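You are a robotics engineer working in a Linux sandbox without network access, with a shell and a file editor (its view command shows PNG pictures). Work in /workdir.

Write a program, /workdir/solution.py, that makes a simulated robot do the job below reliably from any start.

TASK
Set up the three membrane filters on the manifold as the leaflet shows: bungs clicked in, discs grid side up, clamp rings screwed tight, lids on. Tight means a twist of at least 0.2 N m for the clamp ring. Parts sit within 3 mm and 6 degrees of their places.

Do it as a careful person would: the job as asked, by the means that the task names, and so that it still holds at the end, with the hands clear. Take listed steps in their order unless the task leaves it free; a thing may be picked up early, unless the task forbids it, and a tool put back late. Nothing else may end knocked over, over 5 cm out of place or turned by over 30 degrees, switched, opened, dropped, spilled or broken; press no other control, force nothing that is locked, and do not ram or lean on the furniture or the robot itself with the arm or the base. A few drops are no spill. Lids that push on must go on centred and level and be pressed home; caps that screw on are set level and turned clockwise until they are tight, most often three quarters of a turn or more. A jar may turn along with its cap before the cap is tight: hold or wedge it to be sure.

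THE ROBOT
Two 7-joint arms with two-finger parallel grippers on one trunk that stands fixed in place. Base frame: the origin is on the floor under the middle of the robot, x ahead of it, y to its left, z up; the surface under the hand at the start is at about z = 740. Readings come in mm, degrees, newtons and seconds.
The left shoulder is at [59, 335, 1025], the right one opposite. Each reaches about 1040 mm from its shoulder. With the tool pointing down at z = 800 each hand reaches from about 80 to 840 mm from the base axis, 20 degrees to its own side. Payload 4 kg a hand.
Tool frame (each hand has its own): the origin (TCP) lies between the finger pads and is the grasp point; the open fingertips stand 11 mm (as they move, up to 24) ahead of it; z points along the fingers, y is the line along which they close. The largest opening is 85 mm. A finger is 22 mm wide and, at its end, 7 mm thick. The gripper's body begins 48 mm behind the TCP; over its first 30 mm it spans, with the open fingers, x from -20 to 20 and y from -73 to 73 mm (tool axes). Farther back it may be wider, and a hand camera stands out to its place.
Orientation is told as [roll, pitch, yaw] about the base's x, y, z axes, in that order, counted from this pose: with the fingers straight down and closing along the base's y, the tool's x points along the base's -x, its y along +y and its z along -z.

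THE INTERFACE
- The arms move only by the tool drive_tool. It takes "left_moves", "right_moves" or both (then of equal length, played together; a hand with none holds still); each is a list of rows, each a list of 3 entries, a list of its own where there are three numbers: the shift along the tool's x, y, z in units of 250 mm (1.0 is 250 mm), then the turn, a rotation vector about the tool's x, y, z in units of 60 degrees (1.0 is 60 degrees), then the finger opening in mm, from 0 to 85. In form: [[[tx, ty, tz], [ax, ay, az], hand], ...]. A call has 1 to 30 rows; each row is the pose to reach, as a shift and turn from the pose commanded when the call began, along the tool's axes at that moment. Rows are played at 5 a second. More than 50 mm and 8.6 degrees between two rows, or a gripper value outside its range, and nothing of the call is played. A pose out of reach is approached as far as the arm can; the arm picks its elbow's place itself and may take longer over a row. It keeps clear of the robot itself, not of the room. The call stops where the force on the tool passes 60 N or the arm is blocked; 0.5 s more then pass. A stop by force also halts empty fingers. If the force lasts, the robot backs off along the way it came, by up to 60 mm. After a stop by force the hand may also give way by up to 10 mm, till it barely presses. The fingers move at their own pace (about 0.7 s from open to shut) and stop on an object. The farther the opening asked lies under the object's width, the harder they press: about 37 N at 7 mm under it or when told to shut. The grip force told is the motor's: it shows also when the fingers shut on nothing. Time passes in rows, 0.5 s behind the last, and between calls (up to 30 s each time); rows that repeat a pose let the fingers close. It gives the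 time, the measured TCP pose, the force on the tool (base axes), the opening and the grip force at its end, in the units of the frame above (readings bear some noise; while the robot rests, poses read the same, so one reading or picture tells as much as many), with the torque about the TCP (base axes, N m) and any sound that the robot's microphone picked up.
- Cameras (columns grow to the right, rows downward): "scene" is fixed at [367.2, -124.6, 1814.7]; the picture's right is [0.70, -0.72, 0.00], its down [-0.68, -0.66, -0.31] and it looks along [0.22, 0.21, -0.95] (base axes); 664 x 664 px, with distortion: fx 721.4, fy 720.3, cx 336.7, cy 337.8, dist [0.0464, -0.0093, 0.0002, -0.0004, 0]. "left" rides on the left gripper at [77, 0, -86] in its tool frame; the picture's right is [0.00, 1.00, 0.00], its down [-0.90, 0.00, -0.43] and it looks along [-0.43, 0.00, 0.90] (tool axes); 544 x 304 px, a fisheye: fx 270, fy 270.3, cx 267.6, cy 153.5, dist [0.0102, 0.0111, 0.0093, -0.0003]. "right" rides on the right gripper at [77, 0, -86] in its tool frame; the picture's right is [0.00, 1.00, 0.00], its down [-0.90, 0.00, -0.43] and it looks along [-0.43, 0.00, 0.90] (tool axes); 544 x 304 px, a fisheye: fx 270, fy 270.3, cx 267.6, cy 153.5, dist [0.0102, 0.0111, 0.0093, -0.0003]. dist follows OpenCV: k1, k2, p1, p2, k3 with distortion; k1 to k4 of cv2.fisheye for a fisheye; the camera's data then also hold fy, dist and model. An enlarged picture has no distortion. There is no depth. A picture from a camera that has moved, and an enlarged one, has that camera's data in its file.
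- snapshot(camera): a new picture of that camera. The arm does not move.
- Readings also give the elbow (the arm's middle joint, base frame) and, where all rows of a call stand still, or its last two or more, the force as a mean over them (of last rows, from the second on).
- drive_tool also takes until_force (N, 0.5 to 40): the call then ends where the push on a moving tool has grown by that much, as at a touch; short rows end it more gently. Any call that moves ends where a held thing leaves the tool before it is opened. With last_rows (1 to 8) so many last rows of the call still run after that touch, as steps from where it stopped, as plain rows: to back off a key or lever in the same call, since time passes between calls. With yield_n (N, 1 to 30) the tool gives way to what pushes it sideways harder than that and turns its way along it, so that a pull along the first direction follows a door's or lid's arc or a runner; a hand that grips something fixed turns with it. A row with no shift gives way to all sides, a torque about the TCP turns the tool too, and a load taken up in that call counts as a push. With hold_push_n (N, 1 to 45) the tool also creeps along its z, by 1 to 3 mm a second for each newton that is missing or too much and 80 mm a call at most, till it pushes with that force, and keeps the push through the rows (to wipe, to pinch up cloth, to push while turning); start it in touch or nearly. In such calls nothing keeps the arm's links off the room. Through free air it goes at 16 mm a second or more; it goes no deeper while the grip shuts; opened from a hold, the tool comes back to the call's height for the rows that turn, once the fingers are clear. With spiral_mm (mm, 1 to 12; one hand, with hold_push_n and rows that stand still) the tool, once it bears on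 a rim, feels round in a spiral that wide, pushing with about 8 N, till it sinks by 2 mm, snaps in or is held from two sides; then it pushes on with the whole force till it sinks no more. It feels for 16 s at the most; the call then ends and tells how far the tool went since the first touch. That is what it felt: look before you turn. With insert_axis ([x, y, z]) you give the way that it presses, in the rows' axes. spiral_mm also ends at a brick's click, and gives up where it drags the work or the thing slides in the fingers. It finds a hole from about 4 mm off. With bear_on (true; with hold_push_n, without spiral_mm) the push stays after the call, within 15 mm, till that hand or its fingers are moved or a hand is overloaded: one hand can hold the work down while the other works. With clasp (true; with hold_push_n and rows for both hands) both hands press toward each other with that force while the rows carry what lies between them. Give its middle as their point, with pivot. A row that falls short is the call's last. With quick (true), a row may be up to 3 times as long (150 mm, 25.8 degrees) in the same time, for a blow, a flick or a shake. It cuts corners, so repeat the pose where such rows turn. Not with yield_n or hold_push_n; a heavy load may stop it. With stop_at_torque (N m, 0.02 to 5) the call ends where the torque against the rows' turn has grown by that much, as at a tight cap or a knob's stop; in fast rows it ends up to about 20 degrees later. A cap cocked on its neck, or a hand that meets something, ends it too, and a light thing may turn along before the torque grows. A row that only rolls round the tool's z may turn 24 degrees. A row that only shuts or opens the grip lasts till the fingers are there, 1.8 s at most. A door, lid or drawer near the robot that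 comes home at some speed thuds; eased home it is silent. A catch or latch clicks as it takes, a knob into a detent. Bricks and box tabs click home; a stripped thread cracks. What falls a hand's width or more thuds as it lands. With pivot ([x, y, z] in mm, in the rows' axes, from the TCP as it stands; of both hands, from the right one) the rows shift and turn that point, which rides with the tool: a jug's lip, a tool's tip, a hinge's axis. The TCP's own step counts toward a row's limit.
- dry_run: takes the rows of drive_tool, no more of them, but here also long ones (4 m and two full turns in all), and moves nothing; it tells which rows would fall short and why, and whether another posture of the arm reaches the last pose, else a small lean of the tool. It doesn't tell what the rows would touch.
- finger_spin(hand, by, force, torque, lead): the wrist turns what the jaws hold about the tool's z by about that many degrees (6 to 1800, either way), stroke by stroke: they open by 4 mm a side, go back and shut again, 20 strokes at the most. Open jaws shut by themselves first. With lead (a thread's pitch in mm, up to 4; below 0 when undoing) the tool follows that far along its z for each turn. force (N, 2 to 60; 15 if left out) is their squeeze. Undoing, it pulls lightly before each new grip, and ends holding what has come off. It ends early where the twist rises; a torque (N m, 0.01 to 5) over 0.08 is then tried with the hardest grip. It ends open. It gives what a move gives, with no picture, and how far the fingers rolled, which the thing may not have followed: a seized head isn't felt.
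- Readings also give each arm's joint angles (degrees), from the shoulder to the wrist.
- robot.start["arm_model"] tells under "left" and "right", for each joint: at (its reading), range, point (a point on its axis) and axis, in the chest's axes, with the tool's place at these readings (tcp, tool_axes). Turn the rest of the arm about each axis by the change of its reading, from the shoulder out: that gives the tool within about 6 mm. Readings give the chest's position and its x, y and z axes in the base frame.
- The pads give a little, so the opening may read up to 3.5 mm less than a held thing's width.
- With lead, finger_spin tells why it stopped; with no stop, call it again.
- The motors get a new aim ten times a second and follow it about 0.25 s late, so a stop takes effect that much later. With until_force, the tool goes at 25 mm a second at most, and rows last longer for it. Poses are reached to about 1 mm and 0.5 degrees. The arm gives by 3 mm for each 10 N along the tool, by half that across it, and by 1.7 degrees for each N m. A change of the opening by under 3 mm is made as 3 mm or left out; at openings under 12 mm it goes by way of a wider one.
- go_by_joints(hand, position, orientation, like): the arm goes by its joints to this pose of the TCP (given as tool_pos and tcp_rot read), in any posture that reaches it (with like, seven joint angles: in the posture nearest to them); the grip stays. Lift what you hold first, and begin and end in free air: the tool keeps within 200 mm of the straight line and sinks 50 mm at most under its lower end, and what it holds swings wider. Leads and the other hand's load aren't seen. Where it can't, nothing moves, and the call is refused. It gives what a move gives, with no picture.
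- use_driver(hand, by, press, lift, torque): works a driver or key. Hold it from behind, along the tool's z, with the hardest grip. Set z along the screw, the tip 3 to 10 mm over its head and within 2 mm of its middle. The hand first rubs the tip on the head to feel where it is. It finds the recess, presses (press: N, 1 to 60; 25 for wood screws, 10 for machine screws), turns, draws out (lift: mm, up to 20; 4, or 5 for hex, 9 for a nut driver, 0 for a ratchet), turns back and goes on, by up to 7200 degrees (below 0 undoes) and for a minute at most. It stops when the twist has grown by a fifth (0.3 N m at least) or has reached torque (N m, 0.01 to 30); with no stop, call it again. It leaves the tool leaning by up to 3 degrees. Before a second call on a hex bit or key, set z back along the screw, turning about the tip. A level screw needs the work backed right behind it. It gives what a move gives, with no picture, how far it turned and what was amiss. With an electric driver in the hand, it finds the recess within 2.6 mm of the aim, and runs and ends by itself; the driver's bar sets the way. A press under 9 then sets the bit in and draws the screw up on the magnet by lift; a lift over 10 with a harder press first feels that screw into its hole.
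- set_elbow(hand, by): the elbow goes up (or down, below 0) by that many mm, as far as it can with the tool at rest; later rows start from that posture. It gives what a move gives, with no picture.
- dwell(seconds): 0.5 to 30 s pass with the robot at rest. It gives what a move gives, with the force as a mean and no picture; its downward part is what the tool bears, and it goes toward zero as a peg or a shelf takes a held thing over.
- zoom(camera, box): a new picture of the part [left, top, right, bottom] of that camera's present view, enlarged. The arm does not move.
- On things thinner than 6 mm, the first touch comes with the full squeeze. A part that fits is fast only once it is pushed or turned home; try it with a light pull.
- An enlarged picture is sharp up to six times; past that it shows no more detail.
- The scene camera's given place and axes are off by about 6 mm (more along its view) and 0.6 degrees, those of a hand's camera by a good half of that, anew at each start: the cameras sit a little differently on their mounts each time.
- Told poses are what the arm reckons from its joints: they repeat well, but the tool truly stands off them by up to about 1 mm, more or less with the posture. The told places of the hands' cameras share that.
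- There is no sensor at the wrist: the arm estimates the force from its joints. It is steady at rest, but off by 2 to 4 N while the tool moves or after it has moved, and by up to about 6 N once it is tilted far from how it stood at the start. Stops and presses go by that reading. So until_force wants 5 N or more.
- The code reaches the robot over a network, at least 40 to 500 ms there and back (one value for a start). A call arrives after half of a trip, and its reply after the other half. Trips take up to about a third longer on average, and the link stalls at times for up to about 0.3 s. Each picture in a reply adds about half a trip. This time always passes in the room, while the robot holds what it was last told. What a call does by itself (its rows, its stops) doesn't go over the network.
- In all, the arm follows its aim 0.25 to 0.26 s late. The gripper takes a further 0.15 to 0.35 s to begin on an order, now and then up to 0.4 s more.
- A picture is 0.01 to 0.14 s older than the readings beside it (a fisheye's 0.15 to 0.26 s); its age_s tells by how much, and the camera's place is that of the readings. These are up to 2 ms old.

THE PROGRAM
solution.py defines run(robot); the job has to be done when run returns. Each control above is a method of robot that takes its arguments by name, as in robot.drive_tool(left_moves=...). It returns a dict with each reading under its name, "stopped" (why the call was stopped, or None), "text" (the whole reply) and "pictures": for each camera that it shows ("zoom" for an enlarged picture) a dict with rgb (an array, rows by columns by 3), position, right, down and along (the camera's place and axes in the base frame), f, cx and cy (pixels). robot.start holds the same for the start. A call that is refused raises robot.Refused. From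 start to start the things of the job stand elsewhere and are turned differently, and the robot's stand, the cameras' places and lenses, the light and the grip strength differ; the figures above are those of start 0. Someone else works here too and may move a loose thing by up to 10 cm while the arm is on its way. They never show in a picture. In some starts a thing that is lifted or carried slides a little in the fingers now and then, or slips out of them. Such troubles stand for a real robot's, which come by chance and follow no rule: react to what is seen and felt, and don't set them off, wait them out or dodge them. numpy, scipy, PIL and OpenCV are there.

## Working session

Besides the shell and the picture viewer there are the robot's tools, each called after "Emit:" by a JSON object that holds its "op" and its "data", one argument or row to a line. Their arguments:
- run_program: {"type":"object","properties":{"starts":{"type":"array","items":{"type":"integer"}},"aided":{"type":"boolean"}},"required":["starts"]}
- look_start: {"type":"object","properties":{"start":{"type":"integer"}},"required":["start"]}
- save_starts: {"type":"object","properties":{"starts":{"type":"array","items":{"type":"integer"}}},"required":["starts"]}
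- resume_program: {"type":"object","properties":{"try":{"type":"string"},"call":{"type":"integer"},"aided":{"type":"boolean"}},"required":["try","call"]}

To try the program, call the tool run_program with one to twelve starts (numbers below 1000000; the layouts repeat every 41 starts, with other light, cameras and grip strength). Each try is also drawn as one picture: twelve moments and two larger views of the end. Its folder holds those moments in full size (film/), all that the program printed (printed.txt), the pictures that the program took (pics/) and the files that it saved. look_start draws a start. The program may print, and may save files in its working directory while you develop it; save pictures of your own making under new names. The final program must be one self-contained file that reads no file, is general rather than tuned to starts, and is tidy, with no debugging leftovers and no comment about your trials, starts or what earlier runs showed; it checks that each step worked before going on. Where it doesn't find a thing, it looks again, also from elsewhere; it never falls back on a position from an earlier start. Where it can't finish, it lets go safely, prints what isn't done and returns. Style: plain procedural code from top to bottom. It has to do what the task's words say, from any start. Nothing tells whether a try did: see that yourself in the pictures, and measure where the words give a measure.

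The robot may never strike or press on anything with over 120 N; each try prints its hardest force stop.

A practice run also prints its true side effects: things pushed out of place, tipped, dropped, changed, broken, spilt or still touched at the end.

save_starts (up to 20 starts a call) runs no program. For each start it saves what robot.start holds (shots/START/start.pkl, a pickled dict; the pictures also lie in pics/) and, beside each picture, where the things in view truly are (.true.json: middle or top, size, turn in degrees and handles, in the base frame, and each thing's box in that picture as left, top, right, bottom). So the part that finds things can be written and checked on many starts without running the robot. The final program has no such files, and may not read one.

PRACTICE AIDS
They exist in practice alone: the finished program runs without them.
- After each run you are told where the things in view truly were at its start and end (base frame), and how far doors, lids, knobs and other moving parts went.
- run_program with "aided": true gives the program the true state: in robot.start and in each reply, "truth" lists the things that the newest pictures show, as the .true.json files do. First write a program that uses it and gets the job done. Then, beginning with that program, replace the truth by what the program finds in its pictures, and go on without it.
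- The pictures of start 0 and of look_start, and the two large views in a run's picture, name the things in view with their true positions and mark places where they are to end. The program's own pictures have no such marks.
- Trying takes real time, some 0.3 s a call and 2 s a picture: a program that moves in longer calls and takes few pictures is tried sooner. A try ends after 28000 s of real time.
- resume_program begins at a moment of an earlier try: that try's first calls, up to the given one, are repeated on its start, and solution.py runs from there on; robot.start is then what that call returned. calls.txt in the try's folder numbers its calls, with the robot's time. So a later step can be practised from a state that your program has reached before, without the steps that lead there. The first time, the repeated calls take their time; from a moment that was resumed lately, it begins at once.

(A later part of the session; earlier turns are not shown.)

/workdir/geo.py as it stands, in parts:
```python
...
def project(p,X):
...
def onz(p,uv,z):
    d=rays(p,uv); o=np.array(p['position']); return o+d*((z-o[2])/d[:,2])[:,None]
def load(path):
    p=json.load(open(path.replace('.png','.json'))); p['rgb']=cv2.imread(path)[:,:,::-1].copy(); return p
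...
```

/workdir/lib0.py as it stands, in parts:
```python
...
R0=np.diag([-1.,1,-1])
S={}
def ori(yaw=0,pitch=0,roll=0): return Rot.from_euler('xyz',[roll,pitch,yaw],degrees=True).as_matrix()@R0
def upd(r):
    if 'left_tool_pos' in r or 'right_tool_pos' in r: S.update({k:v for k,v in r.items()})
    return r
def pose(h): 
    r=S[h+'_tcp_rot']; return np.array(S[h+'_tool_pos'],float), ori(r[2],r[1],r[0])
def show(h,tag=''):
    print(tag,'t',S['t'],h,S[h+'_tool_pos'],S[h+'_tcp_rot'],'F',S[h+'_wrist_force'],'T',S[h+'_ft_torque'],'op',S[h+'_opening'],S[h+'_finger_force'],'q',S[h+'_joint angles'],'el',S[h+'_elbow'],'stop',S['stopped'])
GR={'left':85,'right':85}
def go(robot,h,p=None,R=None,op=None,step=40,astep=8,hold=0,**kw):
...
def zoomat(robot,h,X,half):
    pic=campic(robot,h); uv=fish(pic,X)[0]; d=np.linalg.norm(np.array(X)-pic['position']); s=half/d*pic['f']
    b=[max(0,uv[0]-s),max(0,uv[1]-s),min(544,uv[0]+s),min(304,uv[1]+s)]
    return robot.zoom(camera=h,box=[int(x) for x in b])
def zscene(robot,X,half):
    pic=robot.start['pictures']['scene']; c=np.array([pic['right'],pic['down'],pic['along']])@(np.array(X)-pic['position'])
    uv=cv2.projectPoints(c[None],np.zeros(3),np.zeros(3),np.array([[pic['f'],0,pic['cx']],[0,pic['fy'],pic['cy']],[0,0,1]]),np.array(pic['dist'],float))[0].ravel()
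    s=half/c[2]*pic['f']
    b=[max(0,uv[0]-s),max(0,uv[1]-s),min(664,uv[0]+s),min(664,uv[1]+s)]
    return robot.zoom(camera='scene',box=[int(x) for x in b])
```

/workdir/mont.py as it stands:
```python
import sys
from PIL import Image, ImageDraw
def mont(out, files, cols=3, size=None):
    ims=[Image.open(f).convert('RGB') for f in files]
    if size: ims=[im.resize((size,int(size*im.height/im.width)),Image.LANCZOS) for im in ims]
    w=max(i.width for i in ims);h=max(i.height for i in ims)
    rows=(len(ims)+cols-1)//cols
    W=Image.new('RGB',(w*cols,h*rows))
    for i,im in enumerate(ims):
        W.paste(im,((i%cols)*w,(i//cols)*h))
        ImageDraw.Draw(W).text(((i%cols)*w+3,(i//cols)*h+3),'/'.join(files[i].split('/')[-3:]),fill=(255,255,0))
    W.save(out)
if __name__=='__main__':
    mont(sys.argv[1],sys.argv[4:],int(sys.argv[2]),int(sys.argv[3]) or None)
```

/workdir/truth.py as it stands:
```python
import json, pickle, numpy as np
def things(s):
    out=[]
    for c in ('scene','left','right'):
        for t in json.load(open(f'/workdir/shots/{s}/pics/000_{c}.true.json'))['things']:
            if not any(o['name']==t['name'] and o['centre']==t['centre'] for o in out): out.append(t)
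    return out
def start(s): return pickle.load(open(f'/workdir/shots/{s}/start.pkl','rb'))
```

Emit:
{"op": "run_program", "data": {
  "starts": [10],
  "aided": true
}}

```text
start 10: the program ran to its end; ended at 50 s after 39 calls; force stops 0; side effects: none; picture: runs/004_start10/film.png
truly, at the start (base frame, mm): filter manifold middle [570.0, 122.0, 774.0], turned -90.0 degrees; filter holder middle [625.0, 432.0, 769.0], turned 151.0 degrees; membrane disc middle [323.0, 340.0, 758.0], turned -90.0 degrees; filter funnel middle [405.0, 133.0, 772.0], turned -175.0 degrees; funnel lid middle [320.0, 122.0, 754.0], turned -180.0 degrees; filter holder middle [381.0, 514.0, 769.0], turned 113.0 degrees; membrane disc middle [395.0, 340.0, 758.0], turned -90.0 degrees; filter funnel middle [474.0, -50.0, 772.0], turned -25.0 degrees; funnel lid middle [474.0, 248.0, 754.0], turned -130.0 degrees; filter holder middle [300.0, 505.0, 769.0], turned 117.0 degrees; membrane disc middle [467.0, 340.0, 758.0], turned -90.0 degrees; filter funnel middle [509.0, -154.0, 772.0], turned -98.0 degrees; funnel lid middle [475.0, 166.0, 754.0], turned -10.0 degrees; rubber bung middle [317.0, 248.0, 753.0], turned 73.0 degrees; clamp ring middle [380.0, -2.0, 750.0], turned -84.0 degrees; rubber bung middle [403.0, 203.0, 753.0], turned 163.0 degrees
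truly, at the end (base frame, mm): filter manifold middle [570.0, 122.0, 774.0], turned -90.0 degrees; filter holder middle [625.0, 432.0, 769.0], turned 151.0 degrees; membrane disc middle [323.0, 340.0, 758.0], turned -90.0 degrees; filter funnel middle [405.0, 133.0, 772.0], turned -175.0 degrees; funnel lid middle [320.0, 122.0, 754.0], turned -180.0 degrees; filter holder middle [381.0, 514.0, 769.0], turned 113.0 degrees; membrane disc middle [395.0, 340.0, 758.0], turned -90.0 degrees; filter funnel middle [474.0, -50.0, 772.0], turned -25.0 degrees; funnel lid middle [474.0, 248.0, 754.0], turned -130.0 degrees; filter holder middle [300.0, 505.0, 769.0], turned 117.0 degrees; membrane disc middle [467.0, 340.0, 758.0], turned -90.0 degrees; filter funnel middle [509.0, -154.0, 772.0], turned -98.0 degrees; funnel lid middle [475.0, 166.0, 754.0], turned -10.0 degrees; rubber bung middle [317.0, 248.0, 753.0], turned 73.0 degrees; clamp ring middle [380.0, -2.0, 750.0], turned -84.0 degrees; rubber bung middle [403.0, 203.0, 753.0], turned 163.0 degrees
, -202.0, 1394.0] stop None
 t 40.8 right [449.4, -100.3, 900.2] [0.2, -0.1, -90.2] F [-0.6, -0.1, 0.5] T [0.22, 0.05, 0.11] op 40.4 0.0 q [41.0, 28.3, 15.3, 98.6, -8.7, 54.1, 67.5] el [214.9, -202.0, 1394.0] stop None
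 t 43.8 right [449.4, -100.3, 900.2] [0.2, -0.1, -90.2] F [-0.7, -0.1, 0.5] T [0.23, 0.05, 0.1] op 15.2 0.1 q [41.0, 28.3, 15.3, 98.6, -8.7, 54.1, 67.5] el [214.9, -202.0, 1394.0] stop None
 t 46.7 right [449.4, -100.3, 900.2] [0.2, -0.1, -90.2] F [-0.7, -0.1, 0.5] T [0.22, 0.07, 0.08] op 0.0 42.6 q [41.0, 28.3, 15.3, 98.6, -8.7, 54.1, 67.5] el [214.9, -202.0, 1394.0] stop None
every row is in reach
 t 49.0 left [464.1, 289.0, 1035.5] [-0.1, -0.1, 50.1] F [-0.4, 0.9, -0.2] T [-0.09, 0.0, -0.01] op 85.2 0.1 q [50.7, 62.7, 121.5, 93.5, -57.4, 115.7, -171.9] el [310.2, 47.9, 1213.1] stop None
t: 49.0
left_tool_pos: [464.1, 289.0, 1035.5]
left_tcp_rot: [-0.1, -0.1, 50.1]
left_wrist_force: [-0.4, 0.9, -0.2]
left_ft_torque: [-0.09, 0.0, -0.01]
left_opening: 85.2
left_finger_force: 0.1
left_joint angles: [50.7, 62.7, 121.5, 93.5, -57.4, 115.7, -171.9]
left_elbow: [310.2, 47.9, 1213.1]
left hand out of reach, approached as far as the arm can: row 1
right_tool_pos: [449.4, -100.3, 900.2]
right_tcp_rot: [0.2, -0.1, -90.2]
right_wrist_force: [-0.8, -0.2, 0.7]
right_ft_torque: [0.33, 0.07, 0.16]
right_opening: 0.0
right_finger_force: 42.1
right_joint angles: [41.0, 28.3, 15.3, 98.7, -8.7, 54.1, 67.5]
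right_elbow: [214.9, -202.0, 1394.0]
chest position: [0.0, 0.1, 1024.9]
chest axes: [[1.0, 0.0, 0.0], [0.0, 1.0, 0.0], [0.0, 0.0, 1.0]]
 t 50.3 left [464.0, 288.9, 1035.8] [-0.2, -0.1, 50.1] F [0.1, 1.4, -0.4] T [-0.22, 0.16, 0.0] op 85.2 0.0 q [53.0, 58.7, 117.0, 93.5, -54.7, 110.8, -175.2] el [290.1, 48.9, 1238.0] stop None
t: 50.3
left_tool_pos: [464.0, 288.9, 1035.8]
left_tcp_rot: [-0.2, -0.1, 50.1]
left_wrist_force: [0.1, 1.4, -0.4]
left_ft_torque: [-0.22, 0.16, 0.0]
left_opening: 85.2
left_finger_force: 0.0
left_joint angles: [53.0, 58.7, 117.0, 93.5, -54.7, 110.8, -175.2]
left_elbow: [290.1, 48.9, 1238.0]
left hand out of reach, approached as far as the arm can: row 1
right_tool_pos: [449.4, -100.3, 900.2]
right_tcp_rot: [0.2, -0.1, -90.2]
right_wrist_force: [-0.8, -0.1, 0.7]
right_ft_torque: [0.33, 0.07, 0.17]
right_opening: 0.0
right_finger_force: 42.1
right_joint angles: [41.0, 28.3, 15.3, 98.6, -8.7, 54.1, 67.5]
right_elbow: [214.9, -202.0, 1394.0]
chest position: [0.0, 0.1, 1024.9]
chest axes: [[1.0, 0.0, 0.0], [0.0, 1.0, 0.0], [0.0, 0.0, 1.0]]
```

```bash
cd /workdir; head -120 runs/004_start10/printed.txt | cut -c1-420; cat runs/004_start10/calls.txt | head -20; ls runs/004_start10/pics/*.png | xargs -n1 basename | tr '\n' ' '
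```

```text
16 [('filter manifold', [570.0, 122.0, 774.0]), ('filter holder', [625.0, 432.0, 769.0]), ('membrane disc', [323.0, 340.0, 758.0]), ('filter funnel', [405.0, 133.0, 772.0]), ('funnel lid', [320.0, 122.0, 754.0]), ('filter holder', [381.0, 514.0, 769.0]), ('membrane disc', [395.0, 340.0, 758.0]), ('filter funnel', [474.0, -50.0, 772.0]), ('funnel lid', [474.0, 248.0, 754.0]), ('filter holder', [300.0, 505.0, 769.0]), 
 t 0.0 left [481.6, 401.6, 1081.3] [0.0, -0.1, 0.0] F [0.0, 0.0, 0.0] T [0.0, 0.0, 0.0] op 85.2 0.0 q [32.9, 23.4, 64.9, 82.7, -21.1, 87.1, -148.8] el [209.0, 244.3, 1409.0] stop None
 t 2.3 left [464.1, 288.4, 1035.7] [-0.1, -0.2, 50.2] F [0.2, 1.6, 1.3] T [-0.29, 0.2, 0.06] op 85.2 0.1 q [53.2, 58.8, 117.1, 93.6, -54.7, 110.6, -175.3] el [289.1, 47.9, 1238.0] stop None
t: 2.3
left_tool_pos: [464.1, 288.4, 1035.7]
left_tcp_rot: [-0.1, -0.2, 50.2]
left_wrist_force: [0.2, 1.6, 1.3]
left_ft_torque: [-0.29, 0.2, 0.06]
left_opening: 85.2
left_finger_force: 0.1
left_joint angles: [53.2, 58.8, 117.1, 93.6, -54.7, 110.6, -175.3]
left_elbow: [289.1, 47.9, 1238.0]
left hand out of reach, approached as far as the arm can: row 7 (row 7: the arm would meet the other arm; short by 6.0 mm and 2.0 degrees)
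right_tool_pos: [374.4, -31.4, 1016.7]
right_tcp_rot: [0.0, 0.1, 0.1]
right_wrist_force: [-0.2, -0.1, 0.0]
right_ft_torque: [0.04, -0.06, 0.01]
right_opening: 85.2
right_finger_force: 0.1
right_joint angles: [38.2, 19.0, -7.1, 89.1, 2.4, 72.1, 134.5]
right_elbow: [170.1, -250.0, 1423.0]
left joints allow a turn about the tool's z of: [360.0, 0.0]
chest position: [0.0, 0.1, 1024.9]
chest axes: [[1.0, -0.0001, 0.0], [0.0001, 1.0, 0.0], [0.0, 0.0, 1.0]]
dict_keys(['stopped', 'text', 't', 'left_tool_pos', 'left_tcp_rot', 'left_wrist_force', 'left_ft_torque', 'left_opening', 'left_finger_force', 'left_joint angles', 'left_elbow', 'left hand out of reach, approached as far as the arm can', 'right_tool_pos', 'right_tcp_rot', 'right_wrist_force', 'right_ft_torque', 'right_opening', 'right_finger_force', 'right_joint angles', 'right_elbow', "left joints allow a turn about
 t 3.3 left [464.0, 288.9, 1035.8] [-0.1, -0.1, 50.1] F [0.2, 1.6, 1.4] T [-0.29, 0.2, 0.06] op 85.2 0.2 q [53.0, 58.6, 116.9, 93.5, -54.7, 110.6, -175.3] el [290.0, 49.1, 1239.0] stop None
 t 6.5 right [400.5, -150.3, 999.6] [-0.2, 0.3, -90.1] F [-0.4, -0.5, 1.0] T [0.06, -0.13, -0.16] op 85.2 0.1 q [35.1, 13.2, 9.6, 100.4, -2.8, 66.7, 65.3] el [142.9, -279.0, 1434.2] stop None
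taken dict_keys(['stopped', 'text', 'taken', 'truth', 'pictures'])
taken dict_keys(['stopped', 'text', 'taken', 'truth', 'pictures'])
 t 14.5 right [450.1, -99.9, 899.7] [-0.3, 0.0, 0.4] F [0.3, -1.9, 1.1] T [0.34, -0.01, -0.01] op 85.2 0.2 q [25.8, 28.7, -6.9, 97.6, 4.3, 54.1, 146.0] el [244.0, -247.1, 1394.0] stop None
 t 16.9 right [449.9, -100.2, 900.1] [-0.2, 0.0, 0.2] F [0.0, -1.7, 1.0] T [0.45, 0.01, -0.03] op 85.2 0.1 q [25.8, 28.6, -6.8, 97.7, 4.3, 54.0, 145.9] el [242.9, -246.9, 1395.1] stop None
 t 19.9 right [449.9, -100.2, 900.1] [-0.2, 0.0, 0.2] F [0.0, -1.8, 1.0] T [0.45, 0.01, -0.02] op 57.2 0.1 q [25.8, 28.6, -6.8, 97.7, 4.3, 54.0, 145.9] el [242.9, -246.9, 1395.1] stop None
 t 22.8 right [449.9, -100.2, 900.1] [-0.2, 0.0, 0.2] F [-0.1, -1.8, 1.0] T [0.46, 0.0, -0.03] op 40.4 0.0 q [25.8, 28.6, -6.8, 97.7, 4.3, 54.0, 145.9] el [242.9, -246.9, 1395.1] stop None
 t 25.6 right [449.9, -100.2, 900.1] [-0.2, 0.0, 0.2] F [-0.1, -1.6, 1.0] T [0.43, 0.01, -0.02] op 15.2 0.1 q [25.8, 28.6, -6.8, 97.7, 4.3, 54.0, 145.9] el [242.9, -246.9, 1395.1] stop None
 t 28.3 right [449.9, -100.2, 900.1] [-0.2, 0.0, 0.2] F [0.0, -1.7, 1.0] T [0.45, 0.02, -0.04] op 0.0 42.3 q [25.8, 28.6, -6.8, 97.7, 4.3, 54.0, 145.9] el [242.9, -246.9, 1395.1] stop None
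 t 32.1 right [449.7, -100.4, 900.2] [0.1, -0.1, -90.4] F [0.3, -0.4, 0.6] T [0.26, 0.16, -0.09] op 0.0 43.1 q [41.0, 28.4, 15.4, 98.5, -8.8, 54.3, 67.4] el [216.0, -201.8, 1394.0] stop None
 t 35.2 right [449.4, -100.3, 900.2] [0.2, -0.1, -90.2] F [-0.7, -0.2, 0.5] T [0.23, 0.04, 0.1] op 85.2 0.1 q [41.0, 28.3, 15.3, 98.6, -8.7, 54.1, 67.5] el [214.9, -202.0, 1394.0] stop None
 t 38.0 right [449.4, -100.3, 900.2] [0.2, -0.1, -90.2] F [-0.7, -0.1, 0.5] T [0.2, 0.06, 0.08] op 57.2 0.2 q [41.0, 28.3, 15.3, 98.6, -8.7, 54.1, 67.5] el [214.9, -202.0, 1394.0] stop None
 t 40.8 right [449.4, -100.3, 900.2] [0.2, -0.1, -90.2] F [-0.6, -0.1, 0.5] T [0.22, 0.05, 0.11] op 40.4 0.0 q [41.0, 28.3, 15.3, 98.6, -8.7, 54.1, 67.5] el [214.9, -202.0, 1394.0] stop None
 t 43.8 right [449.4, -100.3, 900.2] [0.2, -0.1, -90.2] F [-0.7, -0.1, 0.5] T [0.23, 0.05, 0.1] op 15.2 0.1 q [41.0, 28.3, 15.3, 98.6, -8.7, 54.1, 67.5] el [214.9, -202.0, 1394.0] stop None
 t 46.7 right [449.4, -100.3, 900.2] [0.2, -0.1, -90.2] F [-0.7, -0.1, 0.5] T [0.22, 0.07, 0.08] op 0.0 42.6 q [41.0, 28.3, 15.3, 98.6, -8.7, 54.1, 67.5] el [214.9, -202.0, 1394.0] stop None
every row is in reach
 t 49.0 left [464.1, 289.0, 1035.5] [-0.1, -0.1, 50.1] F [-0.4, 0.9, -0.2] T [-0.09, 0.0, -0.01] op 85.2 0.1 q [50.7, 62.7, 121.5, 93.5, -57.4, 115.7, -171.9] el [310.2, 47.9, 1213.1] stop None
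t: 49.0
left_tool_pos: [464.1, 289.0, 1035.5]
left_tcp_rot: [-0.1, -0.1, 50.1]
left_wrist_force: [-0.4, 0.9, -0.2]
left_ft_torque: [-0.09, 0.0, -0.01]
left_opening: 85.2
left_finger_force: 0.1
left_joint angles: [50.7, 62.7, 121.5, 93.5, -57.4, 115.7, -171.9]
left_elbow: [310.2, 47.9, 1213.1]
left hand out of reach, approached as far as the arm can: row 1
right_tool_pos: [449.4, -100.3, 900.2]
right_tcp_rot: [0.2, -0.1, -90.2]
right_wrist_force: [-0.8, -0.2, 0.7]
right_ft_torque: [0.33, 0.07, 0.16]
right_opening: 0.0
right_finger_force: 42.1
right_joint angles: [41.0, 28.3, 15.3, 98.7, -8.7, 54.1, 67.5]
right_elbow: [214.9, -202.0, 1394.0]
chest position: [0.0, 0.1, 1024.9]
chest axes: [[1.0, 0.0, 0.0], [0.0, 1.0, 0.0], [0.0, 0.0, 1.0]]
 t 50.3 left [464.0, 288.9, 1035.8] [-0.2, -0.1, 50.1] F [0.1, 1.4, -0.4] T [-0.22, 0.16, 0.0] op 85.2 0.0 q [53.0, 58.7, 117.0, 93.5, -54.7, 110.8, -175.2] el [290.1, 48.9, 1238.0] stop None
t: 50.3
left_tool_pos: [464.0, 288.9, 1035.8]
left_tcp_rot: [-0.2, -0.1, 50.1]
left_wrist_force: [0.1, 1.4, -0.4]
left_ft_torque: [-0.22, 0.16, 0.0]
left_opening: 85.2
left_finger_force: 0.0
left_joint angles: [53.0, 58.7, 117.0, 93.5, -54.7, 110.8, -175.2]
left_elbow: [290.1, 48.9, 1238.0]
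left hand out of reach, approached as far as the arm can: row 1
right_tool_pos: [449.4, -100.3, 900.2]
right_tcp_rot: [0.2, -0.1, -90.2]
right_wrist_force: [-0.8, -0.1, 0.7]
right_ft_torque: [0.33, 0.07, 0.17]
right_opening: 0.0
right_finger_force: 42.1
right_joint angles: [41.0, 28.3, 15.3, 98.6, -8.7, 54.1, 67.5]
right_elbow: [214.9, -202.0, 1394.0]
chest position: [0.0, 0.1, 1024.9]
chest axes: [[1.0, 0.0, 0.0], [0.0, 1.0, 0.0], [0.0, 0.0, 1.0]]
1 2.3 s drive_tool
2 3.3 s drive_tool
3 6.5 s drive_tool
4 6.9 s snapshot
5 7.4 s snapshot
6 7.9 s zoom
7 8.4 s zoom
8 8.9 s zoom
9 9.5 s zoom
10 10.0 s zoom
11 10.6 s zoom
12 11.1 s zoom
13 14.5 s drive_tool
14 14.9 s zoom
15 16.9 s drive_tool
16 17.2 s zoom
17 19.9 s drive_tool
18 20.2 s zoom
19 22.8 s drive_tool
20 23.2 s zoom
000_left.png 000_right.png 000_scene.png 005_scene.png 006_left.png 007_zoom.png 008_zoom.png 009_zoom.png 010_zoom.png 011_zoom.png 012_zoom.png 013_zoom.png 016_zoom.png 018_zoom.png 021_zoom.png 023_zoom.png 026_zoom.png 028_zoom.png 031_zoom.png 033_zoom.png 036_zoom.png 038_zoom.png 041_zoom.png 043_zoom.png 
```

```bash
cd /workdir; grep dict_keys runs/004_start10/printed.txt | head -1; P=runs/004_start10/pics; python3 mont.py m1.png 3 0 $P/00[7-9]_zoom.png $P/01[0-2]_zoom.png;  python3 mont.py m2.png 4 500 $P/01[368]_zoom.png $P/02*_zoom.png $P/03*_zoom.png $P/041_zoom.png
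```

```text
dict_keys(['stopped', 'text', 't', 'left_tool_pos', 'left_tcp_rot', 'left_wrist_force', 'left_ft_torque', 'left_opening', 'left_finger_force', 'left_joint angles', 'left_elbow', 'left hand out of reach, approached as far as the arm can', 'right_tool_pos', 'right_tcp_rot', 'right_wrist_force', 'right_ft_torque', 'right_opening', 'right_finger_force', 'right_joint angles', 'right_elbow', "left joints allow a turn about the tool's z of", 'chest position', 'chest axes', 'truth', 'pictures']) dict_keys([])
```

View /workdir/m1.png

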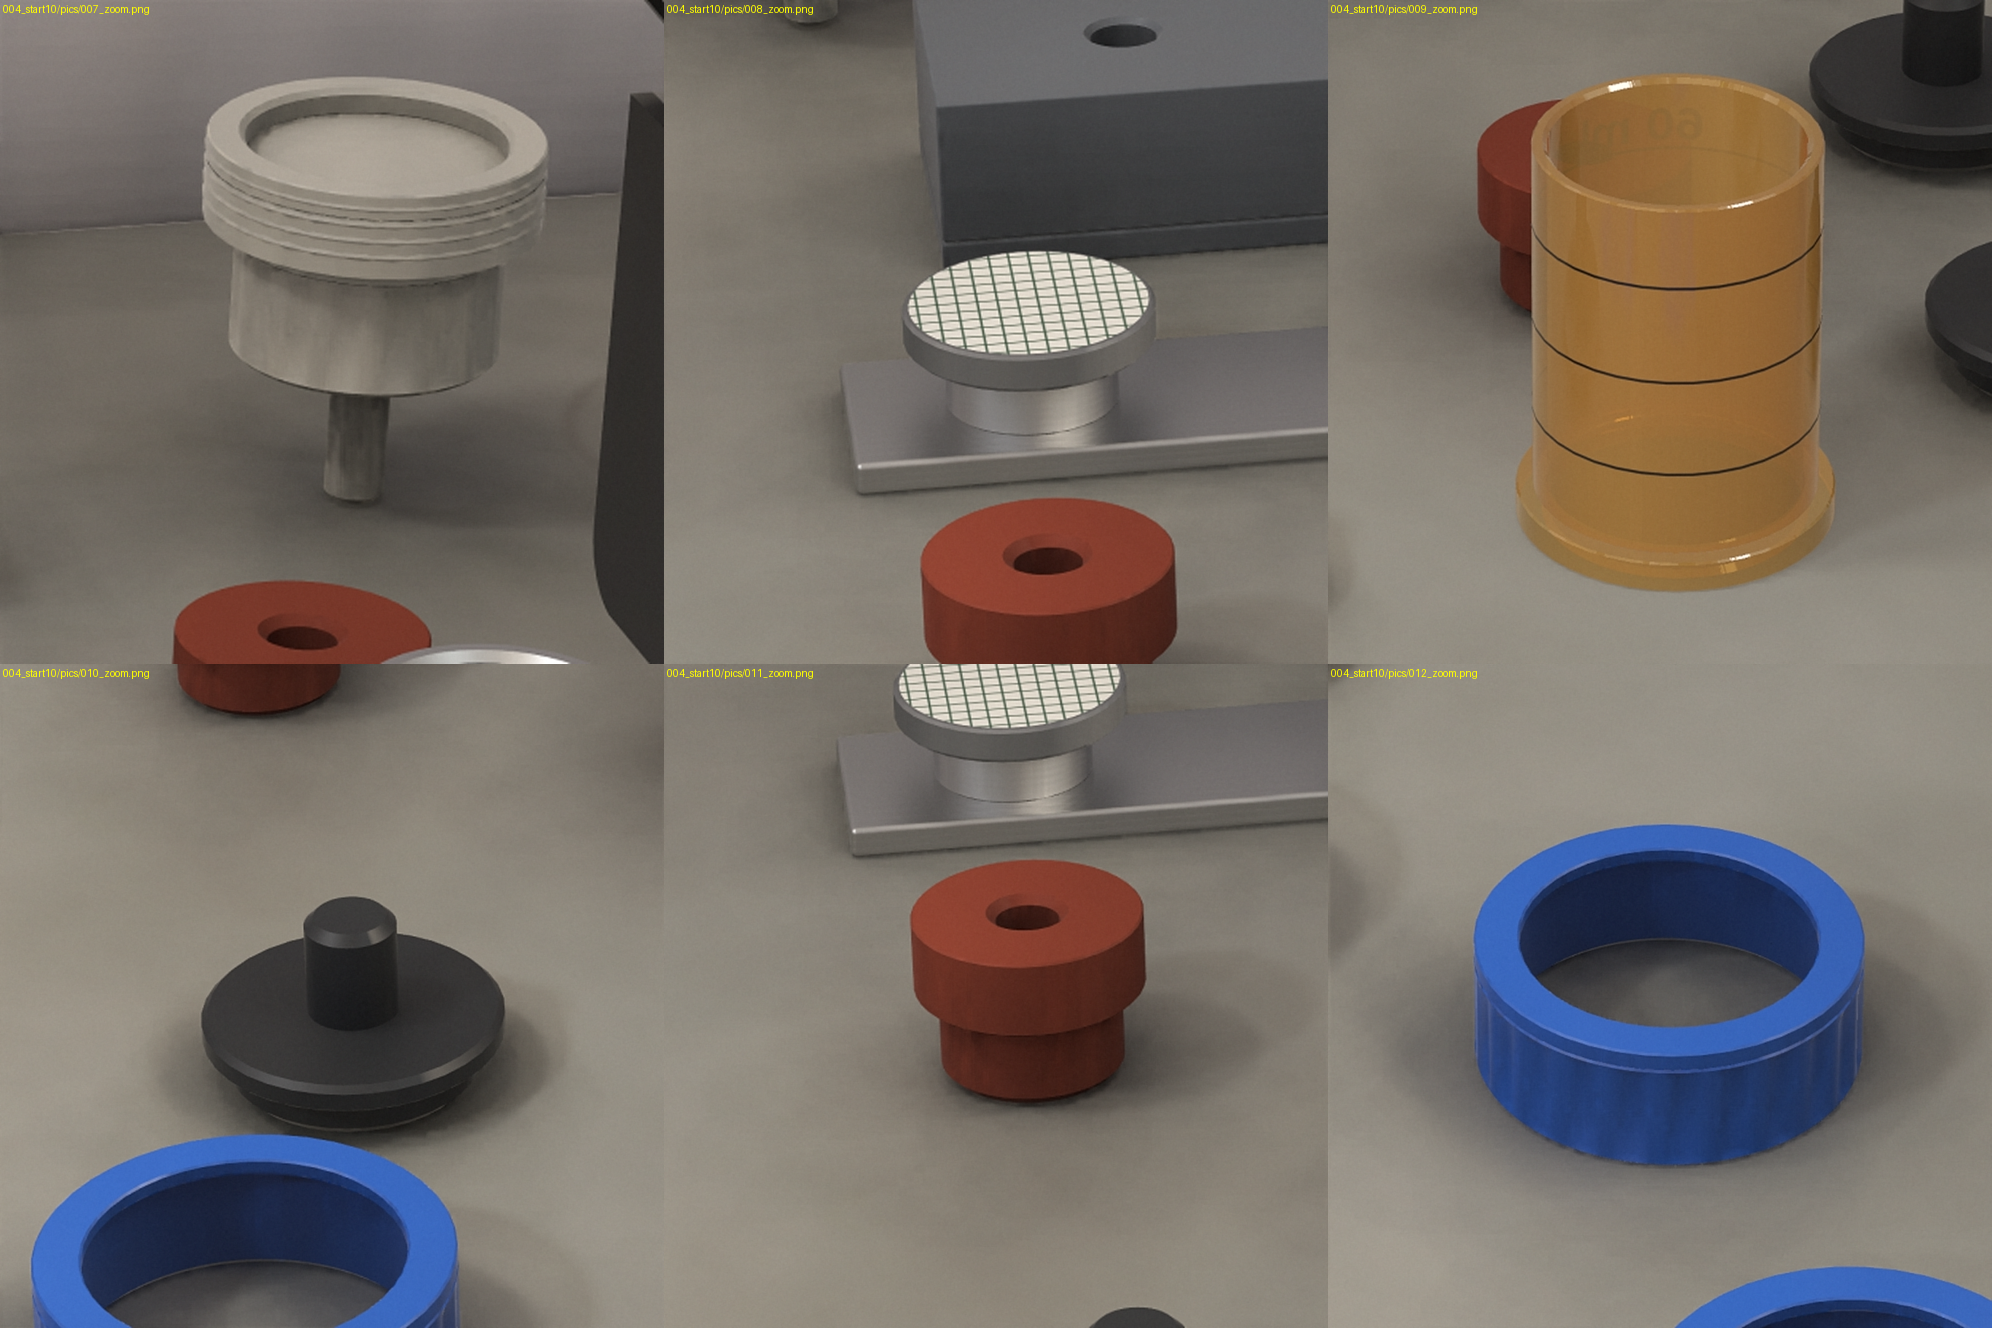

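View /workdir/m2.png

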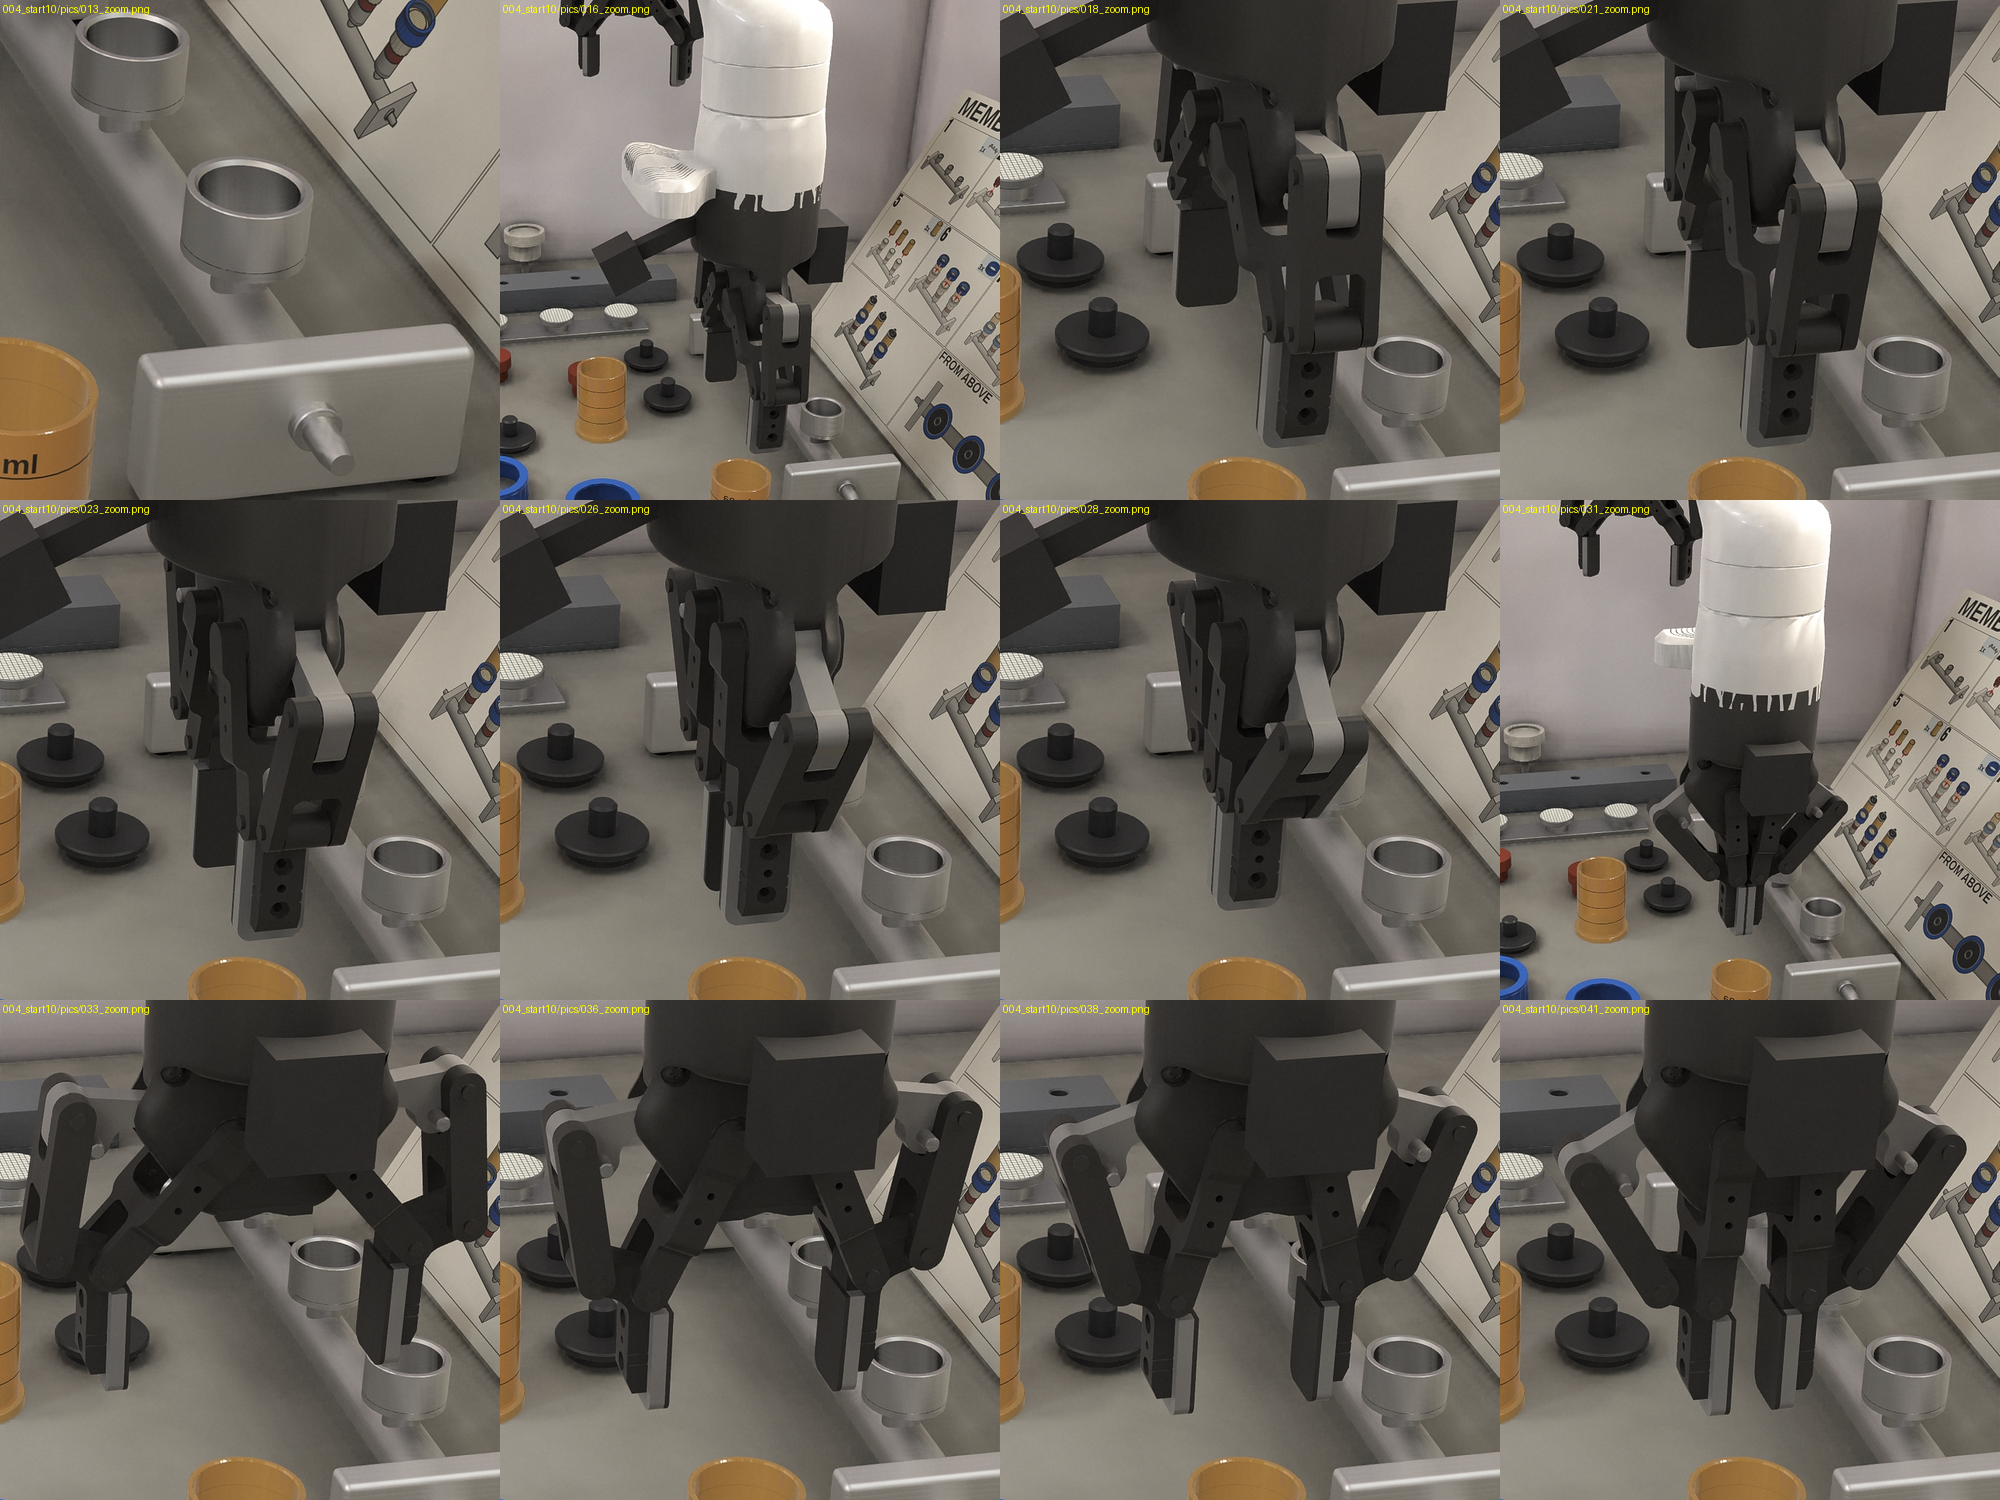

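```bash
cd /workdir; python3 - <<'E'
from geo import *
def side(path,o,ex,ez,x0,x1,z0,z1,res,step):
    p=load(path); xs=np.arange(x0,x1,res); zs=np.arange(z1,z0,-res)
    Z,X=np.meshgrid(zs,xs,indexing='ij'); P=np.array(o)+X.reshape(-1,1)*np.array(ex)+Z.reshape(-1,1)*np.array(ez)
    uv=project(p,P).astype(np.float32).reshape(*X.shape,2)
    im=cv2.remap(p['rgb'],uv[...,0],uv[...,1],cv2.INTER_LINEAR)
    im=(255*(im/255.)**0.6).astype(np.uint8)
    for x in range(x0,x1,step):
        c=int((x-x0)/res); cv2.line(im,(c,0),(c,im.shape[0]),(0,160,0),1); cv2.putText(im,str(x),(c+2,10),0,.35,(255,0,0))
    for z in range(z0,z1,step):
        r=int((z1-z)/res); cv2.line(im,(0,r),(im.shape[1],r),(0,160,0),1); cv2.putText(im,str(z),(0,r-2),0,.35,(255,0,0))
    return im
P='runs/004_start10/pics/'
a=side(P+'016_zoom.png',[450,-100,900],[1,0,0],[0,0,1],-120,100,-40,300,0.35,20)
b=side(P+'031_zoom.png',[450,-100,900],[1,0,0],[0,0,1],-100,100,-40,300,0.35,20)
cv2.imwrite('m1.png',np.hstack([a,b])[:,:,::-1])
E
```

```text
(no output)
```

View /workdir/m1.png

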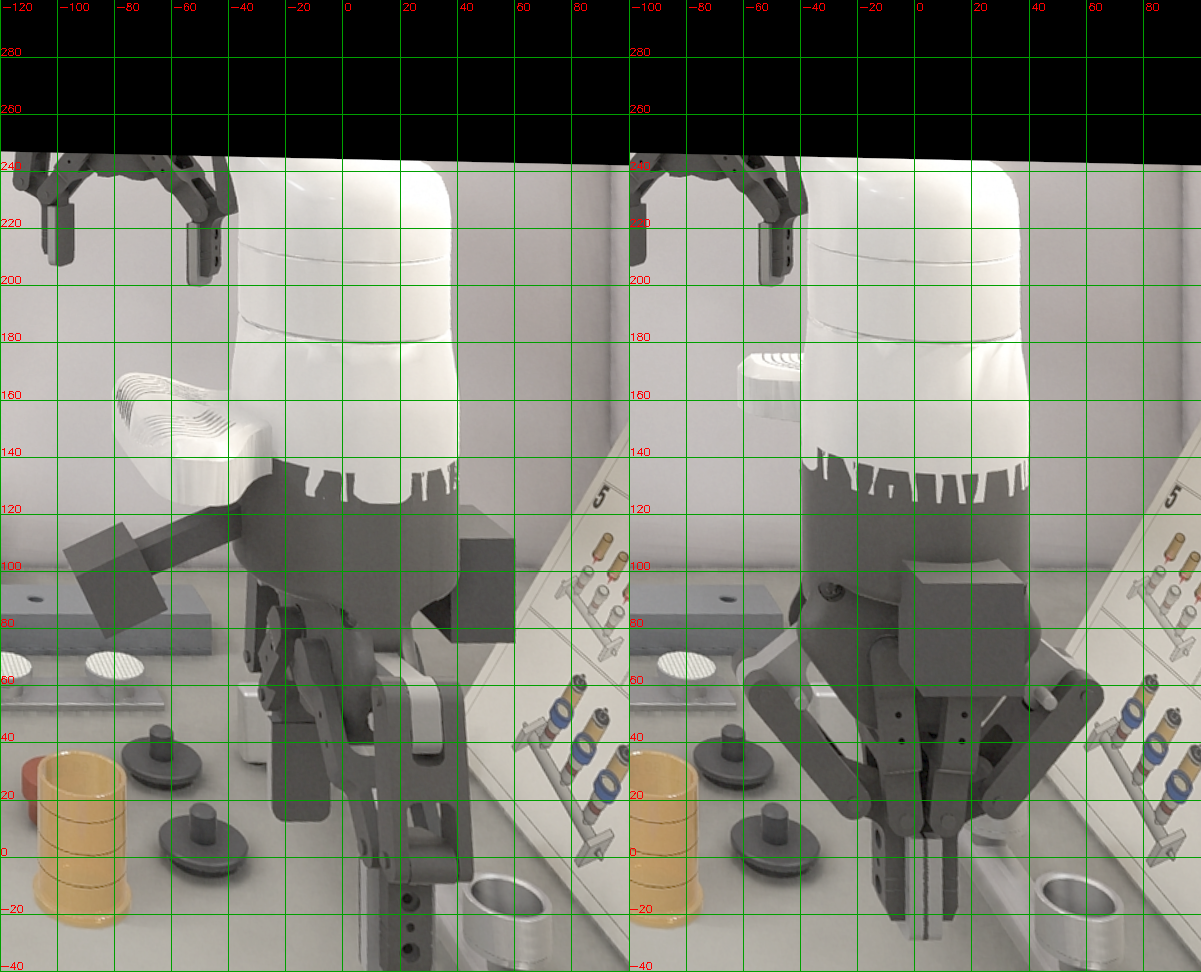

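```bash
cd /workdir; cat >> lib0.py <<'E'

ARM={}
def skewrot(a,t):
    c,s=np.cos(t),np.sin(t); x,y,z=a
    return c*np.eye(3)+s*np.array([[0,-z,y],[z,0,-x],[-y,x,0]])+(1-c)*np.outer(a,a)
def load_arms(st):
    for h in ('left','right'):
        m=st['arm_model'][h]; o=np.array(st['chest position']); A=np.array(st['chest axes'])
        ax=np.array(m['axis'])@A; ax/=np.linalg.norm(ax,axis=1)[:,None]
        ARM[h]=dict(at=np.array(m['at']),rng=np.array(m['range']),pt=o+np.array(m['point'])@A,ax=ax,tcp=o+np.array(m['tcp'])@A,R=Rot.from_matrix((np.array(m['tool_axes'])@A).T).as_matrix())
def fk(h,q):
    m=ARM[h]; R=np.eye(3); t=np.zeros(3); P=[];A=[]
    for i in range(7):
        P.append(R@m['pt'][i]+t); A.append(R@m['ax'][i])
        r=skewrot(m['ax'][i],np.radians(q[i]-m['at'][i])); t=t+R@(m['pt'][i]-r@m['pt'][i]); R=R@r
    return R@m['tcp']+t,R@m['R'],np.array(P),np.array(A)
def jac(p,P,A): return np.vstack([np.cross(A,p-P).T,A.T*200])
def ik(h,p,R,q3=0):
    m=ARM[h]; w=np.array(p)-309*R[:,2]; d=w-np.array([*m['pt'][0][:2],m['pt'][1][2]]); L=np.linalg.norm(d)
    if L>734: return None
    az=np.degrees(np.arctan2(d[1],d[0])); q4=np.degrees(np.arccos((L*L-421**2-314**2)/(2*421*314)))
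    q2=np.degrees(np.arccos(d[2]/L)-np.arccos((L*L+421**2-314**2)/(2*421*L)))
    q=np.array([az*m['ax'][0][2],q2,q3,q4,0,max(20,180-q2-q4),0.]); free=[0,1,3,4,5,6]
    Rc=fk(h,q)[1]; x=Rc.T@R[:,0]; q[6]=np.degrees(np.arctan2(x[1],x[0]))*np.sign(m['ax'][6]@m['R'][:,2])
    for it in range(40):
        pc,Rc,P,A=fk(h,q); e=np.r_[p-pc,200*Rot.from_matrix(R@Rc.T).as_rotvec()]
        if np.linalg.norm(e)<0.05: break
        J=jac(pc,P,A)[:,free]; dq=np.degrees(np.linalg.solve(J.T@J+25*np.eye(6),J.T@e)); q[free]+=dq*min(1,25/np.abs(dq).max())
    else: return None
    q=(q+180)%360-180
    return q
def jgo(robot,h,p,R,q3=0):
    q=ik(h,np.array(p,float),R,q3); e=Rot.from_matrix(R@R0.T).as_euler('xyz',degrees=True)
    r=upd(robot.go_by_joints(hand=h,position=[float(x) for x in p],orientation=[float(x) for x in e],like=[float(x) for x in q]))
    print('want',np.round(p,1),np.round(e,1),np.round(q,1)); show(h)
    return r
E
python3 - <<'E'
from geo import *
from truth import *
exec(open('lib0.py').read())
np.set_printoptions(suppress=True,precision=1,linewidth=200)
p=load('runs/003_start0/pics/011_zoom.png'); s=onz(p,[(171,843-664),(331,960-664),(496,1081-664)],808); print(s,np.linalg.norm(np.diff(s,axis=0),axis=1))
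load_arms(start(10))
q=np.array([25.8, 28.6, -6.8, 97.7, 4.3, 54.0, 145.9]); print(fk('right',q)[0],fk('right',q)[2])
for i in range(90):
    p,R,P,A=fk('right',q); J=jac(p,P,A); q=q+np.degrees(np.linalg.pinv(J)@np.r_[0,0,0,0,0,-200*np.radians(1)])
print(q)
print(fk('left',[53.2, 58.8, 117.1, 93.6, -54.7, 110.6, -175.3])[0])
t=time.time()
for yaw in (0,90,180,-90): print(ik('left',np.array([450,200,1000.]),ori(yaw)),ik('right',np.array([450,-200,1000.]),ori(yaw)))
print(time.time()-t)
for h in ARM:
    P=ARM[h]['pt'];print(np.linalg.norm(P[3]-P[1]),np.linalg.norm(P[5]-P[3]),np.linalg.norm(ARM[h]['tcp']-P[5]))
print(fk('left',np.zeros(7))[2:])
E
```

```text
[[747.2 102.4 808. ]
 [755.6   8.6 808. ]
 [763.8 -85.  808. ]] [94.2 94. ]
[ 450.3 -100.1  900.5] [[  60.1 -329.9  896.5]
 [  62.5 -334.7 1024.9]
 [ 155.8 -296.6 1209.6]
 [ 243.1 -247.4 1394.7]
 [ 379.3 -147.3 1272.3]
 [ 450.   -99.  1210. ]
 [ 450.1  -99.5 1042.6]]
[41.3 28.6 16.1 98.1 -9.4 54.8 68.6]
[ 463.9  288.7 1035.7]
[ 18.3  16.6   0.   95.6  -0.   67.8 161.7] [ 18.2  16.5   0.   95.6   0.   67.8 161.8]
[18.3 16.6  0.  95.6 -0.  67.8 71.7] [  18.2   16.5    0.    95.6    0.    67.8 -108.2]
[ 18.3  16.6   0.   95.6  -0.   67.8 -18.2] [ 18.2  16.6   0.   95.6   0.   67.8 -18.2]
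[  18.3   16.6    0.    95.6   -0.    67.8 -108.3] [18.2 16.5  0.  95.6  0.  67.8 71.8]
0.0059239864349365234
420.79955412391786 314.37853896469466 309.50040387702245
420.7201242672966 314.51307498575255 309.5002746364325
(array([[  59.9,  330.1,  896.5],
       [  59.9,  335.5, 1024.9],
       [  59.9,  341.8, 1235.3],
       [  60. ,  335.5, 1445.6],
       [  60. ,  329.1, 1654. ],
       [  60. ,  328.9, 1760. ],
       [  60. ,  328.7, 1927.4]]), array([[ 0.,  0., -1.],
       [-0.,  1.,  0.],
       [-0., -0.,  1.],
       [-0.,  1.,  0.],
       [-0., -0.,  1.],
       [-0.,  1.,  0.],
       [-0., -0.,  1.]]))
```

```bash
cd /workdir; cat >> lib0.py <<'E'
def tip(op): return -32.6+np.sqrt(57.15**2-(op/2-5.5)**2)
def brief(h,tag=''):
    ex=[l for l in S['text'].split('\n') if not l.startswith(('t:','left_','right_','chest'))]
    print(tag,'t',S['t'],S[h+'_tool_pos'],S[h+'_tcp_rot'],'F',S[h+'_wrist_force'],'T',S[h+'_ft_torque'],'op',S[h+'_opening'],S[h+'_finger_force'],ex if ex else '')
def rel(robot,h,d=(0,0,0),w=(0,0,0),op=None,n=1,**kw):
    if op is not None: GR[h]=op
    Rc=pose(h)[1]; d=Rc.T@np.array(d,float); w=Rc.T@np.array(w,float)
    return upd(robot.drive_tool(**{h+'_moves':[[list(d*(i+1)/n/250),list(w*(i+1)/n/60),GR[h]] for i in range(n)]},**kw))
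def tr(robot,name=''):
    r=robot.snapshot(camera='scene')
    print('   truth',[(t['name'],t['centre'],t['yaw'],t['tilt'],t['foot_top_z']) for t in r['truth'] if t['centre'][2]>776 or t['name']=='filter manifold'])
E
cat > exp.py <<'E'
def pick(robot,h,xy,ztip,w,R):
    z=ztip+tip(w)
    jgo(robot,h,[*xy,980],R)
    go(robot,h,[*xy,z+70],R,op=w+16); go(robot,h,[*xy,z+70],R); brief(h,'hover')
    zoomat(robot,h,[*xy,ztip+8],45)
    go(robot,h,[*xy,z],R,step=20); go(robot,h,[*xy,z],R); brief(h,'down')
    zoomat(robot,h,[*xy,ztip+8],45)
    rel(robot,h,op=0); brief(h,'grip')
    go(robot,h,[*xy,980],R,step=30); brief(h,'lift')
    zoomat(robot,h,[*xy,980-tip(w)+8],45)
def probe(robot,h,xy,z0,R,n,dz=1,fmax=40):
    jgo(robot,h,[*xy,980],R)
    go(robot,h,[*xy,z0],R,step=20); go(robot,h,[*xy,z0],R); brief(h,'over')
    robot.snapshot(camera=h)
    for i in range(n):
        rel(robot,h,(0,0,-dz)); brief(h,f' {i}')
        if abs(S[h+'_wrist_force'][2])>fmax or S['stopped']: break
    zscene(robot,[*xy,z0-30],60)
def leave(robot,h,w,xy,z):
    rel(robot,h,op=w+14); brief(h,'open')
    go(robot,h,pose(h)[0]+[0,0,70],step=20)
    zoomat(robot,h,[*xy,z],45)
    go(robot,h,[*xy,980],step=30)
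    zscene(robot,[*xy,z],60); tr(robot)
def run(robot):
    upd(robot.start); load_arms(robot.start)
    h='left'; R=ori(90); s=(570,217)
    jgo(robot,'right',[350,-400,1050],ori(-90))
    pick(robot,h,(403,203),756.5,34,R)
    probe(robot,h,s,808+16.5+23.4+4,R,32)
    leave(robot,h,34,s,820)
    pick(robot,h,(625,432),786,50,R)
    probe(robot,h,s,820+46+21+4,R,30,1.5)
    leave(robot,h,50,s,854)
    pick(robot,h,(467,340),758.3,38,R)
    probe(robot,h,s,854+3.3+23+3,R,10,1,fmax=6)
    leave(robot,h,38,s,857)
    pick(robot,h,(405,133),782,42,R)
    probe(robot,h,s,857+42+22.4+3,R,12,1,fmax=8)
    leave(robot,h,42,s,918)
E
cat lib0.py exp.py > solution.py
```

```text
(no output)
```

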